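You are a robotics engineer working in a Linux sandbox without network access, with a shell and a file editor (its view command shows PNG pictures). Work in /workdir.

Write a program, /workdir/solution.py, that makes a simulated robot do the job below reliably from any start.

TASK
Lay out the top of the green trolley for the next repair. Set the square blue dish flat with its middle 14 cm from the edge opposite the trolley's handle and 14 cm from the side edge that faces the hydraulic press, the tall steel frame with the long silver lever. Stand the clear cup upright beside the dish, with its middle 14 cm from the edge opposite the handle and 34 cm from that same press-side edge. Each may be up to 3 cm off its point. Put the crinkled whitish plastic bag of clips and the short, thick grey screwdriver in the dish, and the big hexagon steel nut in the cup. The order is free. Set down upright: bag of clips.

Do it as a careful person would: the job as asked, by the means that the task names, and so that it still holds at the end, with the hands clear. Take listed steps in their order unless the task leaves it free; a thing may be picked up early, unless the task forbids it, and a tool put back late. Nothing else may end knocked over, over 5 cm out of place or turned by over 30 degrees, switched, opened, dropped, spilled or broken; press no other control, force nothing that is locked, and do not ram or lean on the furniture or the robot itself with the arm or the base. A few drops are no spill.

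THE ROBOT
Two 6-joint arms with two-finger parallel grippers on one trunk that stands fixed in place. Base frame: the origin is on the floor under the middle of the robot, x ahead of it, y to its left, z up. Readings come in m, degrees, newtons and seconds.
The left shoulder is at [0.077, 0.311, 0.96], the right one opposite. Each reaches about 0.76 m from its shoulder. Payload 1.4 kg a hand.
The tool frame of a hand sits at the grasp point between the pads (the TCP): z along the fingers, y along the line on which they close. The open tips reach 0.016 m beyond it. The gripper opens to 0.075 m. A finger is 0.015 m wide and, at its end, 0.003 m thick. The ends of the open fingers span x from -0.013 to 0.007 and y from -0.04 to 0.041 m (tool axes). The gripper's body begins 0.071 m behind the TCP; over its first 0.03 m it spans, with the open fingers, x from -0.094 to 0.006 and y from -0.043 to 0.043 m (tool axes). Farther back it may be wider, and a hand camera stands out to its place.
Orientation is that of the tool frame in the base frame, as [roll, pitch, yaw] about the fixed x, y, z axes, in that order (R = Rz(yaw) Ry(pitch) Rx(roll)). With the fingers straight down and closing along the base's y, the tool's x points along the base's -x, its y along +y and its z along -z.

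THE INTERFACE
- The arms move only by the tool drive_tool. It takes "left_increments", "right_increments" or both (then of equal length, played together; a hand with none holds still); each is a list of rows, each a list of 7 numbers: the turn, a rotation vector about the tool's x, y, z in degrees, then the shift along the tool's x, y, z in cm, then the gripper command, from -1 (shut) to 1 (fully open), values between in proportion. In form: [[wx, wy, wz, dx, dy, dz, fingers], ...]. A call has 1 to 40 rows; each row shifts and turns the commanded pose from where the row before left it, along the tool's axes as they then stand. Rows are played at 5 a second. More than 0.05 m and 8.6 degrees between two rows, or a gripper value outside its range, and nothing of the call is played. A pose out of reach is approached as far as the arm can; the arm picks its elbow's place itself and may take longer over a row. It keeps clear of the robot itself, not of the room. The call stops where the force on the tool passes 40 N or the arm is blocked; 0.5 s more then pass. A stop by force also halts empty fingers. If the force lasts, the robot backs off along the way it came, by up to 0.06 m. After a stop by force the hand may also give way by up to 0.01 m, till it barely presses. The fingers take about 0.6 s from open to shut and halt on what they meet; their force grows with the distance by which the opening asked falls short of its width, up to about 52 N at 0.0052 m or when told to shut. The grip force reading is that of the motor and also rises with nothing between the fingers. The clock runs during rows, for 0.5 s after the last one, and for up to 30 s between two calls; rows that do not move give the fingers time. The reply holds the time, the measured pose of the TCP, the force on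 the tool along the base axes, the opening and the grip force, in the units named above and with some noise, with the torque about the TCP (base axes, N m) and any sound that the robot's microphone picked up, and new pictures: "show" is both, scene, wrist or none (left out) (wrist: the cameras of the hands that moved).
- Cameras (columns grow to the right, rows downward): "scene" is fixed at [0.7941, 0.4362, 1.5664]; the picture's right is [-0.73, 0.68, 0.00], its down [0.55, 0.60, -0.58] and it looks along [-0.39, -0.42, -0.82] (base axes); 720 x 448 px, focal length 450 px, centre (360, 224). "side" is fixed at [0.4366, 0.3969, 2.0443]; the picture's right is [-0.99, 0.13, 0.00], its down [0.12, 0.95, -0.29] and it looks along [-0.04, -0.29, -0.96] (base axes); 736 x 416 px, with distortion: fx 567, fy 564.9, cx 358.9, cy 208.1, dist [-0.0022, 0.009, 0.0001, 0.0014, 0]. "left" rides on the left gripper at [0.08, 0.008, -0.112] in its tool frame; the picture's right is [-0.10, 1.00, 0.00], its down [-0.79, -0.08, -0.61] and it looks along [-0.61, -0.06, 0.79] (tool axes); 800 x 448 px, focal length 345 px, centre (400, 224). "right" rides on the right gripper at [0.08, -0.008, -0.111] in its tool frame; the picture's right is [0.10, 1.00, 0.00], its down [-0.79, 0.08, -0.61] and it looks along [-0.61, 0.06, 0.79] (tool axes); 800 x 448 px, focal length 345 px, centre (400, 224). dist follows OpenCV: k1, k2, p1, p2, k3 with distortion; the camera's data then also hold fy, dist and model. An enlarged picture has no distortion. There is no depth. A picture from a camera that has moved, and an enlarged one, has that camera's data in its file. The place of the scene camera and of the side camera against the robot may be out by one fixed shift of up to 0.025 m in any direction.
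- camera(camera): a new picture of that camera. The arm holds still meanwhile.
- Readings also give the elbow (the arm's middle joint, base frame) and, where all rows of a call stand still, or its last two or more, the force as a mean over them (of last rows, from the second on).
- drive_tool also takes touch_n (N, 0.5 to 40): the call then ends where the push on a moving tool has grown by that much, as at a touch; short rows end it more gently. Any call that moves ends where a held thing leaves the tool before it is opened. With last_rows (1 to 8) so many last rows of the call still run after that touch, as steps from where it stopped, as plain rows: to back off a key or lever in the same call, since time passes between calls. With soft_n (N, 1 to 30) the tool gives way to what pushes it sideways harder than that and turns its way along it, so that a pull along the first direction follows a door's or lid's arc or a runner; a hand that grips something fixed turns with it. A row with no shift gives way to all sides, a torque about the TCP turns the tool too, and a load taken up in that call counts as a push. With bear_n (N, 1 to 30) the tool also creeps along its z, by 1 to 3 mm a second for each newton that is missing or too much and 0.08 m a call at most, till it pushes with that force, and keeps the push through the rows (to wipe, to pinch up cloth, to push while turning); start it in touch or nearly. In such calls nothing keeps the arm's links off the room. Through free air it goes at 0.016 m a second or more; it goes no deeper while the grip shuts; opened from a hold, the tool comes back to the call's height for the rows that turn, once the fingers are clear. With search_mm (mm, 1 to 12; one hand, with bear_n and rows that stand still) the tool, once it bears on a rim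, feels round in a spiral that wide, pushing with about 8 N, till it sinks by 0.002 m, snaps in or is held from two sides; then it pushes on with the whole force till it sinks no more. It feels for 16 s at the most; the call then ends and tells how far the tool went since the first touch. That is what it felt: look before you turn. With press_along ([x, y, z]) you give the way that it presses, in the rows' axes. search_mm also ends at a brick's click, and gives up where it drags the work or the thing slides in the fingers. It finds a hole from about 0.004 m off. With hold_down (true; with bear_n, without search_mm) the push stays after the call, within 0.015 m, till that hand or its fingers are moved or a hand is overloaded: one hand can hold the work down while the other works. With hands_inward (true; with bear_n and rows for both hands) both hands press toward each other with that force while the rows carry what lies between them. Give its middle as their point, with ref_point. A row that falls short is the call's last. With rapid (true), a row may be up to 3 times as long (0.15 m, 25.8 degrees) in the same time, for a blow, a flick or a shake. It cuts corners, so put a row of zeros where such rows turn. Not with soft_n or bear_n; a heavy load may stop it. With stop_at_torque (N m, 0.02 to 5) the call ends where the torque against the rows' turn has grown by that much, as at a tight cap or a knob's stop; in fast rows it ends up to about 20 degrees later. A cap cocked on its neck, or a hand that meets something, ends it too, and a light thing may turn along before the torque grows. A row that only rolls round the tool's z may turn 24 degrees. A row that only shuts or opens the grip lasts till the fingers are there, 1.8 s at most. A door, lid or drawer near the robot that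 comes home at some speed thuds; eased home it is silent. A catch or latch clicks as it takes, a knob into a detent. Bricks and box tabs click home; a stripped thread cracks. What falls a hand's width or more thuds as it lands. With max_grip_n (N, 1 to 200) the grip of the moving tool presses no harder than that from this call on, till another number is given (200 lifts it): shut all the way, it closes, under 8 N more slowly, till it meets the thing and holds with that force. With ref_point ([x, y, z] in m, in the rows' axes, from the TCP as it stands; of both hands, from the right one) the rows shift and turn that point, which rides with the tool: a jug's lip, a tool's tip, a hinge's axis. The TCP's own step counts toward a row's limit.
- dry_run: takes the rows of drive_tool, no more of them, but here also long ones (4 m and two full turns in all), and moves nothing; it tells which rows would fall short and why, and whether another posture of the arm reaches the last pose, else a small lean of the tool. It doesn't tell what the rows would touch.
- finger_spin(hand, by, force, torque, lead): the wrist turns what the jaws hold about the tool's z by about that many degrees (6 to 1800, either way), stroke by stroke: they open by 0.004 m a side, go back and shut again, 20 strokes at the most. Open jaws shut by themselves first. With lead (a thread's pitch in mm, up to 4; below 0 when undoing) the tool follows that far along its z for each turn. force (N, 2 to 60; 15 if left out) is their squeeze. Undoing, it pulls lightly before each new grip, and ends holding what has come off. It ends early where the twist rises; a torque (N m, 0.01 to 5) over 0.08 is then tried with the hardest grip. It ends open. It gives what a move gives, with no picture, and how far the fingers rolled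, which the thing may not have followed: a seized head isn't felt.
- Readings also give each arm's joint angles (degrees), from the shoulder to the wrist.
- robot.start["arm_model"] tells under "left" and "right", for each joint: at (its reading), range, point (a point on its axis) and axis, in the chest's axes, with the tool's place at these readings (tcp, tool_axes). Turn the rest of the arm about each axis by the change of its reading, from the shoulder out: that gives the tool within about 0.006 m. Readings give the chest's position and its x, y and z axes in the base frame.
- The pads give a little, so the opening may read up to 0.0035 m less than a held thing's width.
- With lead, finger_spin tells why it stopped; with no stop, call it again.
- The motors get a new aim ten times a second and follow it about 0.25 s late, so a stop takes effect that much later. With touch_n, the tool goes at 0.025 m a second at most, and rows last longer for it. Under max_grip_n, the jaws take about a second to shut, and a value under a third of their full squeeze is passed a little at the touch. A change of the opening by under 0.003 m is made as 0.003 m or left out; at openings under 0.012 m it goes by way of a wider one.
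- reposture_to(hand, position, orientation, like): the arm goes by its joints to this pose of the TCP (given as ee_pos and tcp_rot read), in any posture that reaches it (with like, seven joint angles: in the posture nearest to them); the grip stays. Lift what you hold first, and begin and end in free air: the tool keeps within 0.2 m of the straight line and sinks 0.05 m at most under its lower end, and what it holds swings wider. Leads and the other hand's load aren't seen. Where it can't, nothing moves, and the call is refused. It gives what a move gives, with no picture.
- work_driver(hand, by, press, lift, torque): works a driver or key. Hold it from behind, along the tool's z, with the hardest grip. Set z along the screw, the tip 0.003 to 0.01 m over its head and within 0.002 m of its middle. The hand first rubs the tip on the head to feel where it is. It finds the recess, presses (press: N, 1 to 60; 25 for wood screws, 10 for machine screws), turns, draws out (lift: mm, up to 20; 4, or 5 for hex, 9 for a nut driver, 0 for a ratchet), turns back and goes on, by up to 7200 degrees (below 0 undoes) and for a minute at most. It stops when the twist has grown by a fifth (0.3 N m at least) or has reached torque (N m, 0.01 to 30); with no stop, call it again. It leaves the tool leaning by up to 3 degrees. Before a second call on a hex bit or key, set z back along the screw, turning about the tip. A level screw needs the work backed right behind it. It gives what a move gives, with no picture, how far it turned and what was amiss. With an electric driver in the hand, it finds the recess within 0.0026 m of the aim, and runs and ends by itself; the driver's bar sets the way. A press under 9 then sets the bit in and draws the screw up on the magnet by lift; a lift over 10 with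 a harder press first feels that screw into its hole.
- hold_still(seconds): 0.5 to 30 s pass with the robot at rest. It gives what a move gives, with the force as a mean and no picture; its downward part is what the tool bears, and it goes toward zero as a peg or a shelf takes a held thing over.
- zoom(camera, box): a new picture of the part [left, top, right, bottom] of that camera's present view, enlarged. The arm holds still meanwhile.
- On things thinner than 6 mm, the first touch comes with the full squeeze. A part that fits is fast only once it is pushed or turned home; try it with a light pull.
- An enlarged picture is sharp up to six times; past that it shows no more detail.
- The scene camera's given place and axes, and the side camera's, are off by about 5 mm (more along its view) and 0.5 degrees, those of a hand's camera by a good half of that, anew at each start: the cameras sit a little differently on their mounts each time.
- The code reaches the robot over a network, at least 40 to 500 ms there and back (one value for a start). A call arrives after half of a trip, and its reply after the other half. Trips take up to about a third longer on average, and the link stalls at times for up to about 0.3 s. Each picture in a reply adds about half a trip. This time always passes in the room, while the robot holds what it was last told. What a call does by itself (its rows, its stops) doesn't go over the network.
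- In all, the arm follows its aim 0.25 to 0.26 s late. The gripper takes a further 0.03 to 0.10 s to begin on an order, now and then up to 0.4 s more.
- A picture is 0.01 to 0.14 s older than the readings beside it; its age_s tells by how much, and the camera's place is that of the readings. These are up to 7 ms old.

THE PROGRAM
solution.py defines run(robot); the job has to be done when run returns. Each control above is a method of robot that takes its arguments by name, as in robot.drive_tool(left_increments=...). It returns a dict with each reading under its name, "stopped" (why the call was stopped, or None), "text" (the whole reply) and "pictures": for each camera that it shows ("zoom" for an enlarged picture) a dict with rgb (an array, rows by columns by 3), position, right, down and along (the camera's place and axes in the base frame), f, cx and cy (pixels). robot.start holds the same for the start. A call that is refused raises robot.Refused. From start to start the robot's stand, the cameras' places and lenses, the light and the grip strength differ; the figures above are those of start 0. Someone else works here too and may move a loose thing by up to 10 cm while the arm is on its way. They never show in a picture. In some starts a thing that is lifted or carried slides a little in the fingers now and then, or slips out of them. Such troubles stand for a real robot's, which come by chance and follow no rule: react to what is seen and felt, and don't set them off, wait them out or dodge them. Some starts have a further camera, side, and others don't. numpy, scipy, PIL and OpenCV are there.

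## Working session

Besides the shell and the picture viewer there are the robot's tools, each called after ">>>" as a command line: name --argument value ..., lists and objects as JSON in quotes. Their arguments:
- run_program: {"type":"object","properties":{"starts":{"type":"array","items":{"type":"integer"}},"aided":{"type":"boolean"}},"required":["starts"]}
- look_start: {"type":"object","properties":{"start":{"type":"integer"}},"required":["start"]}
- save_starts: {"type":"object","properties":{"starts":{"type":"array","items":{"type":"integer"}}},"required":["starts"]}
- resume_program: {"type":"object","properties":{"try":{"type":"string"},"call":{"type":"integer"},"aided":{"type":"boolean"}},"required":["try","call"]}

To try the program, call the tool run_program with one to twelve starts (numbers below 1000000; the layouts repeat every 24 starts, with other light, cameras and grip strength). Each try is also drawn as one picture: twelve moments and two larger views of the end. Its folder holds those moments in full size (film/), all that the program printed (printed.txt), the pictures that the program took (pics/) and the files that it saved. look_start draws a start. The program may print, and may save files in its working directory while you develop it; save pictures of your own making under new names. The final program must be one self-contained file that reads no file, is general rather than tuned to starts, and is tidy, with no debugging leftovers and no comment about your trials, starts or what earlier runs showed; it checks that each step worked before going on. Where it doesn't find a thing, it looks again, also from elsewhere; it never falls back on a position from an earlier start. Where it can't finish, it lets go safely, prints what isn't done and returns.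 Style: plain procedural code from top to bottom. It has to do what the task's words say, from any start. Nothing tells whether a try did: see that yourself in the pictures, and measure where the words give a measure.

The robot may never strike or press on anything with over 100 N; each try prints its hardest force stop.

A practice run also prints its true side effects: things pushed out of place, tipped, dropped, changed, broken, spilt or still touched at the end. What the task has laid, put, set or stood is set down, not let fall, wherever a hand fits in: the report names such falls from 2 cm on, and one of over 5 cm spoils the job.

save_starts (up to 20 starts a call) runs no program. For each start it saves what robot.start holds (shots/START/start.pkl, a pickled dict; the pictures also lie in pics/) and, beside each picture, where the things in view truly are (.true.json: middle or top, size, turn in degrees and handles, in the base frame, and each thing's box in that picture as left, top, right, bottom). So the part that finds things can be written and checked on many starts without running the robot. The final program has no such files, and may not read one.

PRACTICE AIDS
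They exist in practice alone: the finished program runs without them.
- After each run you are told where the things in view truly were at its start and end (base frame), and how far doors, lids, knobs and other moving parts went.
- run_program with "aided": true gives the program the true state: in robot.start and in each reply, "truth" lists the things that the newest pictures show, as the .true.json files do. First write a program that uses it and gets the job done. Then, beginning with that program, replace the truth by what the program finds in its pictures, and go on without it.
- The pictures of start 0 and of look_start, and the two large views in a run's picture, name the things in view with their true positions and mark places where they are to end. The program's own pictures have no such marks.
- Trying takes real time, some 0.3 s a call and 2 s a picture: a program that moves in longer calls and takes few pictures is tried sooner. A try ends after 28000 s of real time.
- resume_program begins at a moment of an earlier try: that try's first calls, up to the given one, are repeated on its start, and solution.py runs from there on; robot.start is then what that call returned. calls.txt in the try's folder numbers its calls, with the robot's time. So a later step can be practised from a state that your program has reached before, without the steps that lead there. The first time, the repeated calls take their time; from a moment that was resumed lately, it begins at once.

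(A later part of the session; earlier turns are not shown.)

>>> run_program --starts '[26,23,27,28]' --aided true

```text
start 26: the program ran to its end; ended at 364 s after 196 calls; force stops 0; side effects: none; picture: runs/013_start26/film.png
truly, at the start (base frame, m): weight tray middle [0.6, 0.12, 0.737], turned 0.0 degrees; tool trolley top tray top [0.515, -0.015, 0.725], turned 0.0 degrees; bag of clips middle [0.449, -0.151, 0.778], turned 90.0 degrees; weight tray top [0.6, 0.12, 0.728], turned 0.0 degrees; mixing cup middle [0.55, -0.08, 0.775], turned 0.0 degrees; nut middle [0.34, -0.15, 0.738], turned 0.0 degrees; stubby screwdriver middle [0.432, -0.228, 0.743], turned 4.0 degrees; hydraulic press pump lever middle [0.656, 0.302, 0.87], turned to -0.0 degrees (shut 0.0, open 20.0); open carton middle [0.645, -0.225, 0.792], turned 2.0 degrees; worn brake pad middle [0.645, -0.229, 0.751], turned 2.0 degrees
truly, at the end (base frame, m): weight tray middle [0.412, 0.11, 0.737], turned 0.0 degrees; tool trolley top tray top [0.515, -0.015, 0.725], turned 0.0 degrees; bag of clips middle [0.412, 0.164, 0.782], turned 87.0 degrees; weight tray top [0.412, 0.11, 0.728], turned 0.0 degrees; mixing cup middle [0.407, -0.095, 0.775], turned 0.0 degrees; nut middle [0.396, -0.102, 0.743], turned -33.0 degrees; stubby screwdriver middle [0.41, 0.067, 0.747], turned 0.0 degrees; hydraulic press pump lever middle [0.656, 0.302, 0.87], turned to -0.0 degrees (shut 0.0, open 20.0)
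truly, parts that move: hydraulic press pump lever turns from 0 (shut) to 20 (open) degrees: -0 at the start, -0 to -0 on the way, -0 at the end; hydraulic press release knob turns from 0 (shut) to 90 (open) degrees: 0 at the start, 0 to 0 on the way, 0 at the end
calls 197 real 765

start 23: the program ran to its end; ended at 497 s after 253 calls; force stops 0; side effects: none; picture: runs/013_start23/film.png
truly, at the start (base frame, m): weight tray middle [0.6, 0.12, 0.737], turned 0.0 degrees; tool trolley top tray top [0.515, -0.015, 0.725], turned 0.0 degrees; bag of clips middle [0.449, -0.151, 0.778], turned 90.0 degrees; weight tray top [0.6, 0.12, 0.728], turned 0.0 degrees; mixing cup middle [0.55, -0.08, 0.775], turned 0.0 degrees; nut middle [0.34, -0.15, 0.738], turned 0.0 degrees; stubby screwdriver middle [0.432, -0.228, 0.743], turned 4.0 degrees; hydraulic press pump lever middle [0.656, 0.302, 0.87], turned to -0.0 degrees (shut 0.0, open 20.0); open carton middle [0.645, -0.225, 0.792], turned 2.0 degrees
truly, at the end (base frame, m): weight tray middle [0.412, 0.111, 0.737], turned 0.0 degrees; tool trolley top tray top [0.515, -0.015, 0.725], turned 0.0 degrees; bag of clips middle [0.41, 0.165, 0.782], turned 90.0 degrees; weight tray top [0.412, 0.111, 0.728], turned 0.0 degrees; mixing cup middle [0.413, -0.088, 0.775], turned 0.0 degrees; nut middle [0.421, -0.1, 0.743], turned 31.0 degrees; stubby screwdriver middle [0.405, 0.068, 0.747], turned 2.0 degrees
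truly, parts that move: hydraulic press pump lever turns from 0 (shut) to 20 (open) degrees: -0 at the start, -0 to -0 on the way, -0 at the end; hydraulic press release knob turns from 0 (shut) to 90 (open) degrees: 0 at the start, 0 to 0 on the way, 0 at the end
calls 254 real 979

start 27: the program ran to its end; ended at 378 s after 199 calls; force stops 0; side effects: none; picture: runs/013_start27/film.png
truly, at the start (base frame, m): weight tray middle [0.6, 0.17, 0.737], turned 0.0 degrees; tool trolley top tray top [0.515, 0.035, 0.725], turned 0.0 degrees; bag of clips middle [0.449, -0.101, 0.778], turned 90.0 degrees; weight tray top [0.6, 0.17, 0.728], turned 0.0 degrees; mixing cup middle [0.55, -0.03, 0.775], turned 0.0 degrees; nut middle [0.34, -0.1, 0.738], turned 0.0 degrees; stubby screwdriver middle [0.432, -0.178, 0.743], turned 4.0 degrees; hydraulic press pump lever middle [0.656, 0.352, 0.87], turned to -0.0 degrees (shut 0.0, open 20.0); open carton middle [0.645, -0.175, 0.792], turned 2.0 degrees; worn brake pad middle [0.645, -0.179, 0.751], turned 2.0 degrees
truly, at the end (base frame, m): weight tray middle [0.41, 0.161, 0.737], turned 0.0 degrees; tool trolley top tray top [0.515, 0.035, 0.725], turned 0.0 degrees; bag of clips middle [0.412, 0.212, 0.782], turned 86.0 degrees; weight tray top [0.41, 0.161, 0.728], turned 0.0 degrees; mixing cup middle [0.404, -0.046, 0.775], turned -3.0 degrees; nut middle [0.403, -0.058, 0.743], turned -50.0 degrees; stubby screwdriver middle [0.415, 0.118, 0.747], turned 0.0 degrees; hydraulic press pump lever middle [0.656, 0.352, 0.87], turned to -0.0 degrees (shut 0.0, open 20.0)
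truly, parts that move: hydraulic press pump lever turns from 0 (shut) to 20 (open) degrees: -0 at the start, -0 to -0 on the way, -0 at the end; hydraulic press release knob turns from 0 (shut) to 90 (open) degrees: 0 at the start, 0 to 0 on the way, 0 at the end
calls 200 real 778

start 28: the program ran to its end; ended at 394 s after 207 calls; force stops 0; side effects: none; picture: runs/013_start28/film.png
truly, at the start (base frame, m): weight tray middle [0.65, 0.12, 0.737], turned 0.0 degrees; tool trolley top tray top [0.565, -0.015, 0.725], turned 0.0 degrees; bag of clips middle [0.499, -0.151, 0.778], turned 90.0 degrees; weight tray top [0.65, 0.12, 0.728], turned 0.0 degrees; mixing cup middle [0.6, -0.08, 0.775], turned 0.0 degrees; nut middle [0.39, -0.15, 0.738], turned 0.0 degrees; stubby screwdriver middle [0.482, -0.228, 0.743], turned 4.0 degrees
truly, at the end (base frame, m): weight tray middle [0.467, 0.119, 0.737], turned 0.0 degrees; tool trolley top tray top [0.565, -0.015, 0.725], turned 0.0 degrees; bag of clips middle [0.419, 0.126, 0.782], turned 177.0 degrees; weight tray top [0.467, 0.119, 0.728], turned 0.0 degrees; mixing cup middle [0.454, -0.082, 0.775], turned -6.0 degrees; nut middle [0.467, -0.085, 0.742], turned -14.0 degrees; stubby screwdriver middle [0.513, 0.118, 0.747], turned 90.0 degrees
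truly, parts that move: hydraulic press pump lever turns from 0 (shut) to 20 (open) degrees: -0 at the start, -0 to -0 on the way, -0 at the end; hydraulic press release knob turns from 0 (shut) to 90 (open) degrees: 0 at the start, 0 to 0 on the way, 0 at the end
calls 208 real 783
```

```bash
cd /workdir && sh dev/build.sh final && wc solution.py && cat dev/build.sh && ls src dev && sed -n 1,420p solution.py
```

```text
1362 solution.py
 1362  8323 68385 solution.py
#!/bin/sh
cd /workdir
if [ "$1" = final ]; then cat src/*.py > solution.py; else cat src/*.py dev/tail.py $1 > solution.py; fi
python3 -m py_compile solution.py && wc -l solution.py
dev:
_all.py
back.pkl
build.sh
col.py
crops.py
cupa.pkl
cupb.pkl
exp_head.py
fing.py
fric.pkl
kin.py
lag.pkl
lie.pkl
load.py
m1.png
m2.png
m3.png
mont.py
prof.py
rect.py
reg.pkl
sim_a.txt
sim_b.txt
src_v9
t.png
t_back.py
t_back2.py
t_back3.py
t_back4.py
t_bag.py
t_bag2.py
t_body.py
t_cmd.py
t_cup.py
t_cup2.py
t_cup3.py
t_dims.py
t_find.py
t_fric.py
t_fric2.py
t_lag.py
t_lag2.py
t_lag3.py
t_lag4.py
t_lev.py
t_lie.py
t_lie2.py
t_lie3.py
t_lie4.py
t_lie5.py
t_nut.py
t_off.py
t_plan.py
t_reg.py
t_rim.py
t_sim.py
t_sim2.py
t_sim3.py
t_tip.py
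t_tip2.py
tail.py
tile.py
tr.sh
x_noside.py
x_probe.py
x_tip.py
x_tip1.py
x_tip2.py

src:
a_head.py
b_views.py
c_shapes.py
d_find.py
e_arms.py
f_look.py
g_plan.py
h_act.py
import itertools

import cv2
import numpy as np
from scipy.optimize import least_squares
from scipy.spatial.transform import Rotation

# The trolley frame has its origin in the middle of the top's floor, x toward the handle and z up.
TOP_HALF = np.array([0.2415, 0.2615])   # to the middle of the rim
TOP_HEIGHT = 0.725
RIM_HEIGHT, RIM_HALF_WIDTH = 0.022, 0.004
MAP_STEP = 0.0015
UP = np.array([0.0, 0.0, 1.0])


# ---------------------------------------------------------------- geometry

def turn(degrees):
    """Rotation matrix (or stack of them) of a rotation vector given in degrees."""
    matrices = Rotation.from_rotvec(np.reshape(degrees, (-1, 3)), degrees=True).as_matrix()
    return matrices.reshape(np.shape(degrees) + (3,))


def turn_of(matrix):
    return Rotation.from_matrix(matrix.reshape(-1, 3, 3)).as_rotvec(degrees=True).reshape(matrix.shape[:-1])


def yawed(degrees):
    return turn(np.multiply.outer(degrees, UP))


def wrapped(degrees, period=360):
    return (degrees + period / 2) % period - period / 2


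def frame(position, axes):
    """Pose matrix (or stack of them) with this origin and these axes."""
    pose = np.zeros(np.broadcast_shapes(np.shape(position)[:-1], axes.shape[:-2]) + (4, 4))
    pose[..., :3, :3], pose[..., :3, 3], pose[..., 3, 3] = axes, position, 1
    return pose


def frame_at(place):
    """The pose of a place, which is x, y, z and a heading."""
    place = np.asarray(place, float)
    return frame(place[..., :3], yawed(place[..., 3]))


def posed(points, pose):
    return points @ np.swapaxes(pose[..., :3, :3], -1, -2) + pose[..., None, :3, 3]


def placed(points, place):
    return posed(points, frame_at(place))


def raised(pose, height):
    return frame(height * UP, np.eye(3)) @ pose


def pose_gap(pose, goal):
    """The shift (m) and the turn (degrees) that lead from a pose to a goal."""
    swing = turn_of(goal[..., :3, :3] @ np.swapaxes(pose[..., :3, :3], -1, -2))
    return np.concatenate([goal[..., :3, 3] - pose[..., :3, 3], swing], -1)


def grid(*axes):
    return np.stack(np.meshgrid(*axes, indexing="ij"), -1).reshape(-1, len(axes)).astype(float)


def climb(score, guess, spread, rounds=10, count=120):
    """Cross-entropy search for the best parameters near a guess; score takes a stack of them."""
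    random = np.random.default_rng(0)
    best, spread = np.array(guess, float), np.array(spread, float)
    middle = best
    for _ in range(rounds):
        trials = np.vstack([best, middle, middle + spread * random.standard_normal((count, len(best)))])
        values = score(trials)
        elite = trials[np.argsort(-values)[:count // 8]]
        best, middle = elite[0], elite.mean(0)
        spread = 0.35 * spread + 0.65 * elite.std(0)
    return best, values.max()


# ---------------------------------------------------------------- pictures

def make_view(picture):
    """A picture with its camera, its log colour ratios and its plain colour classes."""
    rgb = cv2.GaussianBlur(picture["rgb"].astype(np.float32), (0, 0), 0.7)
    red, green, blue = np.moveaxis(np.log(rgb + 6), -1, 0)
    axes = np.array([picture["right"], picture["down"], picture["along"]], float).T
    view = {"rgb": rgb, "p": np.array(picture["position"], float), "R": turn(turn_of(axes)),
            "f": picture["f"], "c": np.array([picture["cx"], picture["cy"]]) - 0.5,
            "light": green, "g_r": green - red, "g_b": green - blue}
    paint = (view["g_b"] > 0.22) & (view["g_r"] > 0) & (view["g_r"] < 0.28) & (green > np.log(70))
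    view["paint"] = [np.median(view[key][paint]) if paint.sum() > 300 else usual
                     for key, usual in (("g_r", 0.12), ("g_b", 0.39), ("light", 5.0))]
    view["green"] = paint
    return view


def project(view, points):
    """Pixel places of points; those behind the camera land far outside the picture."""
    local = (points - view["p"]) @ view["R"]
    depth = local[..., 2:]
    return np.where(depth > 0.01, view["c"] + view["f"] * local[..., :2] / np.maximum(depth, 0.01), -1e4)


def sample(image, pixels, outside=0.0):
    """Bilinear values of an image at pixel places of any shape."""
    flat = np.clip(pixels, -1e4, 1e4).reshape(-1, 2).astype(np.float32)
    padded = np.resize(flat, (-(-len(flat) // 1024), 1024, 2))
    values = cv2.remap(image.astype(np.float32, copy=False), padded, None, cv2.INTER_LINEAR,
                       borderValue=outside)
    return values.reshape(-1)[:len(flat)].reshape(pixels.shape[:-1])


def moved_view(view, change):
    """The view with its camera shifted (m) and turned (degrees) by six numbers."""
    return {**view, "p": view["p"] + change[:3], "R": turn(change[3:]) @ view["R"]}


def camera_pose(view):
    return frame(view["p"], view["R"])


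def seen_from(view, pose):
    """The view with its camera at this pose."""
    return {**view, "p": pose[:3, 3], "R": pose[:3, :3]}


# ---------------------------------------------------------------- the trolley

def rim_points(offset, height):
    """Points along the four sides of the top, this far outside the rim's middle."""
    along = np.linspace(-0.85, 0.85, 40)[:, None]
    sides = [axis * (TOP_HALF + offset) * sign + axis[::-1] * TOP_HALF * along
             for axis in np.eye(2) for sign in (-1, 1)]
    return np.dstack([sides, np.full((4, 40), height)])


def find_trolley(view):
    """Rough place of the green top in the base frame, and how much of its handle the view shows."""
    step = 0.006
    xs, ys = np.arange(-0.2, 1.3, step), np.arange(-0.75, 0.75, step)
    pixels = project(view, grid(xs, ys, [TOP_HEIGHT + RIM_HEIGHT])).reshape(len(xs), len(ys), 2)
    blue = (view["g_b"] < -0.2) & (view["g_r"] > 0.25) & (view["light"] > np.log(75))
    top = sample(view["green"] + 0.6 * blue - 0.4, pixels)
    handle = sample((view["g_r"] > view["paint"][0] + 0.17) & (view["g_b"] > view["paint"][1])
                    & (view["light"] > np.log(80)), project(view, grid(xs, ys, [TOP_HEIGHT + 0.16])))
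    handle = handle.reshape(top.shape)
    cells = grid(np.arange(-70, 71), np.arange(-70, 71)) * step
    found = []
    for yaw in np.arange(-90, 90, 3):
        beyond = (np.abs(cells @ yawed(yaw)[:2, :2]) - TOP_HALF).max(1).reshape(141, 141)
        fit = cv2.filter2D(top, -1, np.float32(beyond < 0) - np.float32((beyond >= 0) & (beyond < 0.04)),
                           borderType=cv2.BORDER_CONSTANT)
        i, j = np.unravel_index(fit.argmax(), fit.shape)
        found.append((fit.max(), xs[i], ys[j], yaw))
    _, x, y, yaw = max(found)
    sides = []
    for quarter in (0, 90, 180, 270):
        local = (grid(xs, ys) - [x, y]) @ yawed(yaw + quarter)[:2, :2]
        beside = (local[:, 0] > 0.27) & (local[:, 0] < 0.45) & (np.abs(local[:, 1]) < 0.2)
        sides.append(handle.ravel()[beside].sum())
    return np.array([x, y, TOP_HEIGHT, wrapped(yaw + 90 * np.argmax(sides))]), max(sides)


def fit_rim(view):
    """The view with its camera set so that the rim lies on its bright line, and how well it does."""
    greenness = view["rgb"] @ np.float32([-0.5, 1, -0.5])
    greenness = np.clip(greenness / np.median(greenness[view["green"]]), 0, 1.5)
    middle = rim_points(0, RIM_HEIGHT)
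    outward = project(view, rim_points(0.002, RIM_HEIGHT)) - project(view, middle)
    outward /= np.linalg.norm(outward, axis=-1, keepdims=True) + 1e-9
    pixel = np.linalg.norm(view["p"]) / view["f"]
    toward = view["p"] / np.linalg.norm(view["p"])

    def seen(trial):
        """Shift x, y, shift along the view and a turn about the trolley's middle."""
        shift = trial[:, None, :3] * [1, 1, 0] + trial[:, None, 2:3] * toward
        return (middle.reshape(-1, 3) @ turn(trial[:, 3:]).transpose(0, 2, 1) + shift)

    def contrast(trial, image, reach):
        pixels = project(view, seen(trial)).reshape(-1, 4, 40, 2)
        on, out, inner = (sample(image, pixels + k * reach * outward, np.nan) for k in (0, 1, -1))
        ridge = np.clip(on - out, -0.3, 0.4) + np.clip(on - inner, -0.3, 0.3)
        return np.nan_to_num(ridge).mean((1, 2)) - 0.004 * (trial[:, 3:5] ** 2).sum(1)

    soft = cv2.GaussianBlur(greenness, (0, 0), 0.002 / pixel)
    shifts = np.arange(-0.036, 0.037, 0.004)
    trials = grid(shifts, shifts, np.arange(-0.04, 0.041, 0.02), [0], [0], np.arange(-3, 3.1, 1))
    values = contrast(trials, soft, 0.007 / pixel)
    fits = [climb(lambda t: contrast(t, greenness, 0.004 / pixel), start,
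                  [0.002, 0.002, 0.01, 0.3, 0.3, 0.5], 16) for start in trials[np.argsort(-values)[:6]]]
    best, quality = max(fits, key=lambda fit: fit[1])
    back = turn(best[3:])
    shift = best[:3] * [1, 1, 0] + best[2] * toward
    return {**view, "p": (view["p"] - shift) @ back, "R": back.T @ view["R"]}, quality


# ---------------------------------------------------------------- the map of the top's floor

def map_points():
    xs, ys = (np.arange(-half, half, MAP_STEP) for half in TOP_HALF)
    return grid(xs, ys, [0]).reshape(len(xs), len(ys), 3)


def floor_pattern(view):
    """The rust and stains on the floor, laid out on the map, and the weight of each cell."""
    points = map_points()
    pixels = project(view, points)
    g_r, g_b, light = view["paint"]
    floor = ((view["g_b"] > 0.62 * g_b) & (view["g_b"] < 2.1 * g_b) & (view["g_r"] < g_r + 0.17)
             & (view["light"] > light - 1.2))
    floor = cv2.erode(cv2.morphologyEx(np.uint8(floor), cv2.MORPH_CLOSE, np.ones((3, 3))), np.ones((5, 5)))
    at_rim = points + (view["p"] - points) * RIM_HEIGHT / max(view["p"][2], 0.04)
    clear = (np.maximum(np.abs(at_rim), np.abs(points))[..., :2] < TOP_HALF - 0.012).all(-1)
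    ray = np.linalg.norm(points - view["p"], axis=-1)
    blur = ray * ray / view["p"][2] / view["f"]
    valid = np.float32((sample(floor, pixels) > 0.99) & clear & (blur < 0.008))
    stains = view["g_r"] + 0.5 * view["light"]
    sharp, soft = (sample(cv2.GaussianBlur(stains, (0, 0), s), pixels) for s in (0.5, 1.8))
    flat = np.where(blur < 0.0007, soft, sharp) * valid
    near, wide = (cv2.GaussianBlur(flat, (0, 0), s) / (cv2.GaussianBlur(valid, (0, 0), s) + 1e-4)
                  for s in (0.8, 6))
    return np.float32(np.tanh((near - wide) / 0.12) * valid), np.float32(valid / (blur + 0.001) ** 2)


def extend_map(floor_map, view):
    """Adds to the map what this view shows of the floor where the map is still blank."""
    pattern, weight = floor_pattern(view)
    fresh = (weight > 0) & ~floor_map["known"]
    floor_map["pattern"][fresh] = pattern[fresh]
    floor_map["known"] |= fresh


def match_floor(floor_map, view, reach):
    """Places on the map of patches of the view's floor, with the pixels where they are seen."""
    pattern, weight = floor_pattern(view)
    points, half, cells = map_points(), 14, int(reach / MAP_STEP)
    known = np.pad(floor_map["pattern"], cells + half)
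    known = known + np.float32(np.random.default_rng(0).normal(0, 0.01, known.shape))
    pattern, usable = np.pad(pattern, half), np.pad(weight > 0, half)
    share = cv2.blur(np.float32(weight > 0), (2 * half + 1,) * 2, borderType=cv2.BORDER_CONSTANT)
    stride = 7 if (share > 0.6).sum() < 15000 else 12
    places, pixels = [], []
    for i, j in np.argwhere(share[::stride, ::stride] > 0.6) * stride:
        patch = pattern[i:i + 2 * half + 1, j:j + 2 * half + 1]
        area = known[i:i + 2 * (half + cells) + 1, j:j + 2 * (half + cells) + 1]
        likeness = cv2.matchTemplate(area, patch, cv2.TM_CCOEFF_NORMED)
        a, b = np.unravel_index(likeness.argmax(), likeness.shape)
        if likeness[a, b] < 0.55 or min(a, b) == 0 or max(a, b) == 2 * cells:
            continue
        fine = [(v[2] - v[0]) / (4 * v[1] - 2 * v[0] - 2 * v[2] + 1e-9)
                for v in (likeness[a - 1:a + 2, b], likeness[a, b - 1:b + 2])]
        places.append(points[i, j] + MAP_STEP * np.array([a + fine[0] - cells, b + fine[1] - cells, 0]))
        pixels.append(project(view, points[i, j]))
    return np.reshape(places, (-1, 3)), np.reshape(pixels, (-1, 2))


def floor_misfit(view, places, pixels):
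    """How far the rays of these pixels meet the floor from where the map has them."""
    rays = np.c_[(pixels - view["c"]) / view["f"], np.ones(len(pixels))] @ view["R"].T
    hits = view["p"] + rays * (view["p"][2] / np.maximum(-rays[:, 2:], 1e-3))
    return (hits - places)[:, :2]


def register(floor_map, view, shift_doubt, turn_doubt):
    """The view with its camera placed by the floor's pattern, or None where that isn't seen."""
    doubt = np.repeat([shift_doubt, turn_doubt], 3)
    change = np.zeros(6)
    wide = min(0.09, 2.5 * shift_doubt + 2.5 * np.radians(turn_doubt) * np.linalg.norm(view["p"]))
    for reach in (wide, 0.012, 0.006):
        places, pixels = match_floor(floor_map, moved_view(view, change), reach)
        if len(places) < 8:
            return None
        if reach == wide:
            start = floor_misfit(view, places, pixels) + places[:, :2]
            _, agree = cv2.estimateAffine2D(start, places[:, :2].copy(), ransacReprojThreshold=0.006)
            if agree is None or agree.sum() < 6:
                return None
            places, pixels = places[agree.ravel() > 0], pixels[agree.ravel() > 0]
        blur = 0.0005 + 0.0005 * ((places - view["p"]) ** 2).sum(1, keepdims=True) / view["p"][2] * 345 / view["f"]

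        def misfit(trial):
            return np.r_[(floor_misfit(moved_view(view, trial), places, pixels) / blur).ravel(), trial / doubt]

        change = least_squares(misfit, change, x_scale=doubt, loss="soft_l1", f_scale=1.5).x
    good = np.linalg.norm(misfit(change)[:-6].reshape(-1, 2), axis=1) < 2
    if good.sum() < 10 or good.mean() < 0.6:
        return None
    return {**moved_view(view, change), "matches": int(good.sum()), "share": good.mean()}


# ---------------------------------------------------------------- shapes

def box_ring(x0, x1, y0, y1, z):
    return np.array([[x0, y0, z], [x1, y0, z], [x1, y1, z], [x0, y1, z]])


def round_ring(rx, ry, z, corners=24):
    angles = np.arange(corners) * 2 * np.pi / corners
    return np.c_[rx * np.cos(angles), ry * np.sin(angles), np.full(corners, z)]


def rod(stations, height):
    """Rings along x, from (x, radius) pairs, about an axis at this height."""
    return np.array([round_ring(r, r, x, 12)[:, [2, 0, 1]] + height * UP for x, r in stations])


def skin(rings, step):
    """Points about one step apart on the surface that joins a stack of rings."""
    points = []
    for low, high in zip(rings[:-1], rings[1:]):
        for ring in np.linspace(low, high, 2 + int(np.linalg.norm(high - low, axis=1).max() / step)):
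            for a, b in zip(ring, np.roll(ring, -1, 0)):
                points.append(np.linspace(a, b, 1 + int(np.linalg.norm(b - a) / step), endpoint=False))
    return np.vstack(points)


# Each shape is a list of convex parts, each part a stack of rings; z = 0 is what it rests on.
DISH_HALF, DISH_HEIGHT, DISH_FLOOR = 0.1, 0.025, 0.003
CUP_FOOT, CUP_MOUTH, CUP_HEIGHT = 0.036, 0.042, 0.1
NUT_RADIUS, NUT_WIDTH, NUT_HEIGHT = 0.0165, 0.0286, 0.027
SHAPES = {
    "dish": [np.array([box_ring(-0.099, 0.099, -0.099, 0.099, z) for z in (0, DISH_HEIGHT)])],
    "cup": [np.array([round_ring(CUP_FOOT, CUP_FOOT, 0), round_ring(CUP_MOUTH, CUP_MOUTH, CUP_HEIGHT)])],
    "bag": [np.array([round_ring(*ring) for ring in (
        (0.061, 0.021, 0), (0.067, 0.0255, 0.02), (0.068, 0.0265, 0.045), (0.064, 0.025, 0.07),
        (0.052, 0.02, 0.088), (0.022, 0.012, 0.102), (0.02, 0.001, 0.103))])],
    "screwdriver": [rod([(-0.0725, 0.014), (-0.064, 0.0205), (-0.012, 0.0205), (0.028, 0.016), (0.0325, 0.01)], 0.018),
                    rod([(0.0325, 0.0025), (0.0725, 0.0025)], 0.018)],
    "nut": [np.array([round_ring(r, r, z, 12) for r, z in
                      ((NUT_RADIUS, 0), (NUT_RADIUS, NUT_HEIGHT), (0.008, NUT_HEIGHT))])],
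    "lying nut": [np.array([round_ring(NUT_RADIUS, NUT_RADIUS, x, 6)[:, [2, 0, 1]] + NUT_WIDTH / 2 * UP
                            for x in (-NUT_HEIGHT / 2, NUT_HEIGHT / 2)])],
    "carton": [np.array([box_ring(-0.065, 0.065, -0.031, 0.031, z) for z in (0, 0.09)])],
}
SKINS = {name: np.vstack([skin(part, 0.002) for part in parts]) for name, parts in SHAPES.items()}
SYMMETRY = {"dish": 90, "cup": 1e-6, "bag": 180, "screwdriver": 360, "nut": 1e-6, "lying nut": 90, "carton": 180}


def hand_parts(gap):
    """The fingers, the body, the wrist and the camera on its stalk, in the tool frame."""
    sections = [(0.016, -0.007, 0, 0.003), (-0.011, -0.030, 0, 0.008), (-0.034, -0.049, 0.001, 0.017),
                (-0.047, -0.067, 0.002, 0.024), (-0.058, -0.094, 0.003, 0.031), (-0.072, -0.094, 0.003, 0.031)]
    fingers = [np.array([box_ring(back, 0.007, side * (gap / 2 + inner), side * (gap / 2 + outer), z)
                         for z, back, inner, outer in sections]) for side in (-1, 1)]
    body = np.array([box_ring(-0.094, 0.007, -0.044, 0.044, z) for z in (-0.063, -0.095)])
    wrist = np.array([round_ring(r, r, z, 12) - [0.044, 0, 0] for r, z in ((0.033, -0.095), (0.045, -0.25))])
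    camera = rod([(-0.01, 0.008), (0.065, 0.008), (0.07, 0.022), (0.102, 0.022)], -0.124)
    return fingers + [body, wrist, camera]


# ---------------------------------------------------------------- finding the things

def silhouette(view, parts, grow=0):
    """Mask of what these convex point sets cover in the view."""
    mask = np.zeros(view["light"].shape, np.uint8)
    for points in parts:
        pixels = project(view, points.reshape(-1, 3))
        pixels = pixels[pixels[:, 0] > -1e4]
        if len(pixels) > 2:
            cv2.fillConvexPoly(mask, cv2.convexHull(np.int32(np.clip(pixels, -9e3, 9e3).round())), 1)
    return cv2.dilate(mask, np.ones((2 * grow + 1,) * 2)) > 0


def thing_parts(thing):
    return [placed(part.reshape(-1, 3), thing["place"]) for part in SHAPES[thing["shape"]]]


def walls(half_x, half_y, height, place):
    foot = placed(box_ring(-half_x, half_x, -half_y, half_y, 0), place)
    return [np.array([a, b, a + height * UP, b + height * UP]) for a, b in zip(foot, np.roll(foot, 1, 0))]


def add_colours(view, robot_parts):
    """Adds to a placed view how blue, yellow and pale its pixels are, and where the robot hides the top."""
    def ramp(value, width):
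        return np.clip(0.5 + value / width, 0, 1)

    _, g_b, light = view["paint"]
    view["blue"] = ramp(view["g_r"] - view["g_b"] - 0.4, 0.3)
    view["yellow"] = ramp(view["g_b"] - 1.0, 0.4)
    view["lit"] = ramp(view["light"] - light + 1.15, 0.3)
    view["pale"] = ramp(0.68 * g_b - view["g_b"], 0.4 * g_b) * (1 - view["blue"])
    view["hidden"] = silhouette(view, robot_parts, 4)
    inside = [box_ring(-TOP_HALF[0], TOP_HALF[0], -TOP_HALF[1], TOP_HALF[1], z) for z in (0, RIM_HEIGHT)]
    cells = np.vstack([skin(np.array(inside), 0.02), grid(*(np.linspace(-h, h, 20) for h in TOP_HALF), [0])])
    view["over top"] = silhouette(view, [cells])
    return view


def evidence(view, name, others):
    """Per pixel, from 1 (the colour of this thing) through 0 (no telling) to -1 (bare background)."""
    rim = silhouette(view, walls(*TOP_HALF, RIM_HEIGHT, [0, 0, 0, 0]))
    if name == "dish":
        says = view["blue"] * view["over top"] - (1 - view["blue"]) * (1 - view["pale"]) * (1 - view["yellow"]) * ~rim
    elif name == "carton":
        says = view["yellow"] - (1 - view["yellow"]) * (1 - view["pale"]) * view["lit"] * ~rim
    else:
        if "dish" in others:
            rim |= silhouette(view, walls(DISH_HALF, DISH_HALF, DISH_HEIGHT, others["dish"]["place"]))
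        says = (view["pale"] * view["lit"] - (1 - view["pale"]) * (1 - view["yellow"]) * ~rim) * view["over top"]
        known = [part for other, thing in others.items() if other != "dish" for part in thing_parts(thing)]
        says = np.where(silhouette(view, known, 2), np.minimum(says, 0), says)
    return np.float32(says * ~view["hidden"])


def outline(view, shape, place):
    """Points of a shape that make its outline in the view, and the way outward at each (pixels a metre)."""
    points, outward = [np.zeros((0, 3))], [np.zeros((0, 2))]
    for part in SHAPES[shape]:
        corners = part.reshape(-1, 3)
        pixels = project(view, placed(corners, place))
        if (pixels[:, 0] <= -1e4).any():
            continue
        hull = cv2.convexHull(np.float32(pixels), returnPoints=False).ravel()
        scale = view["f"] / ((place[:3] - view["p"]) @ view["R"][:, 2])
```

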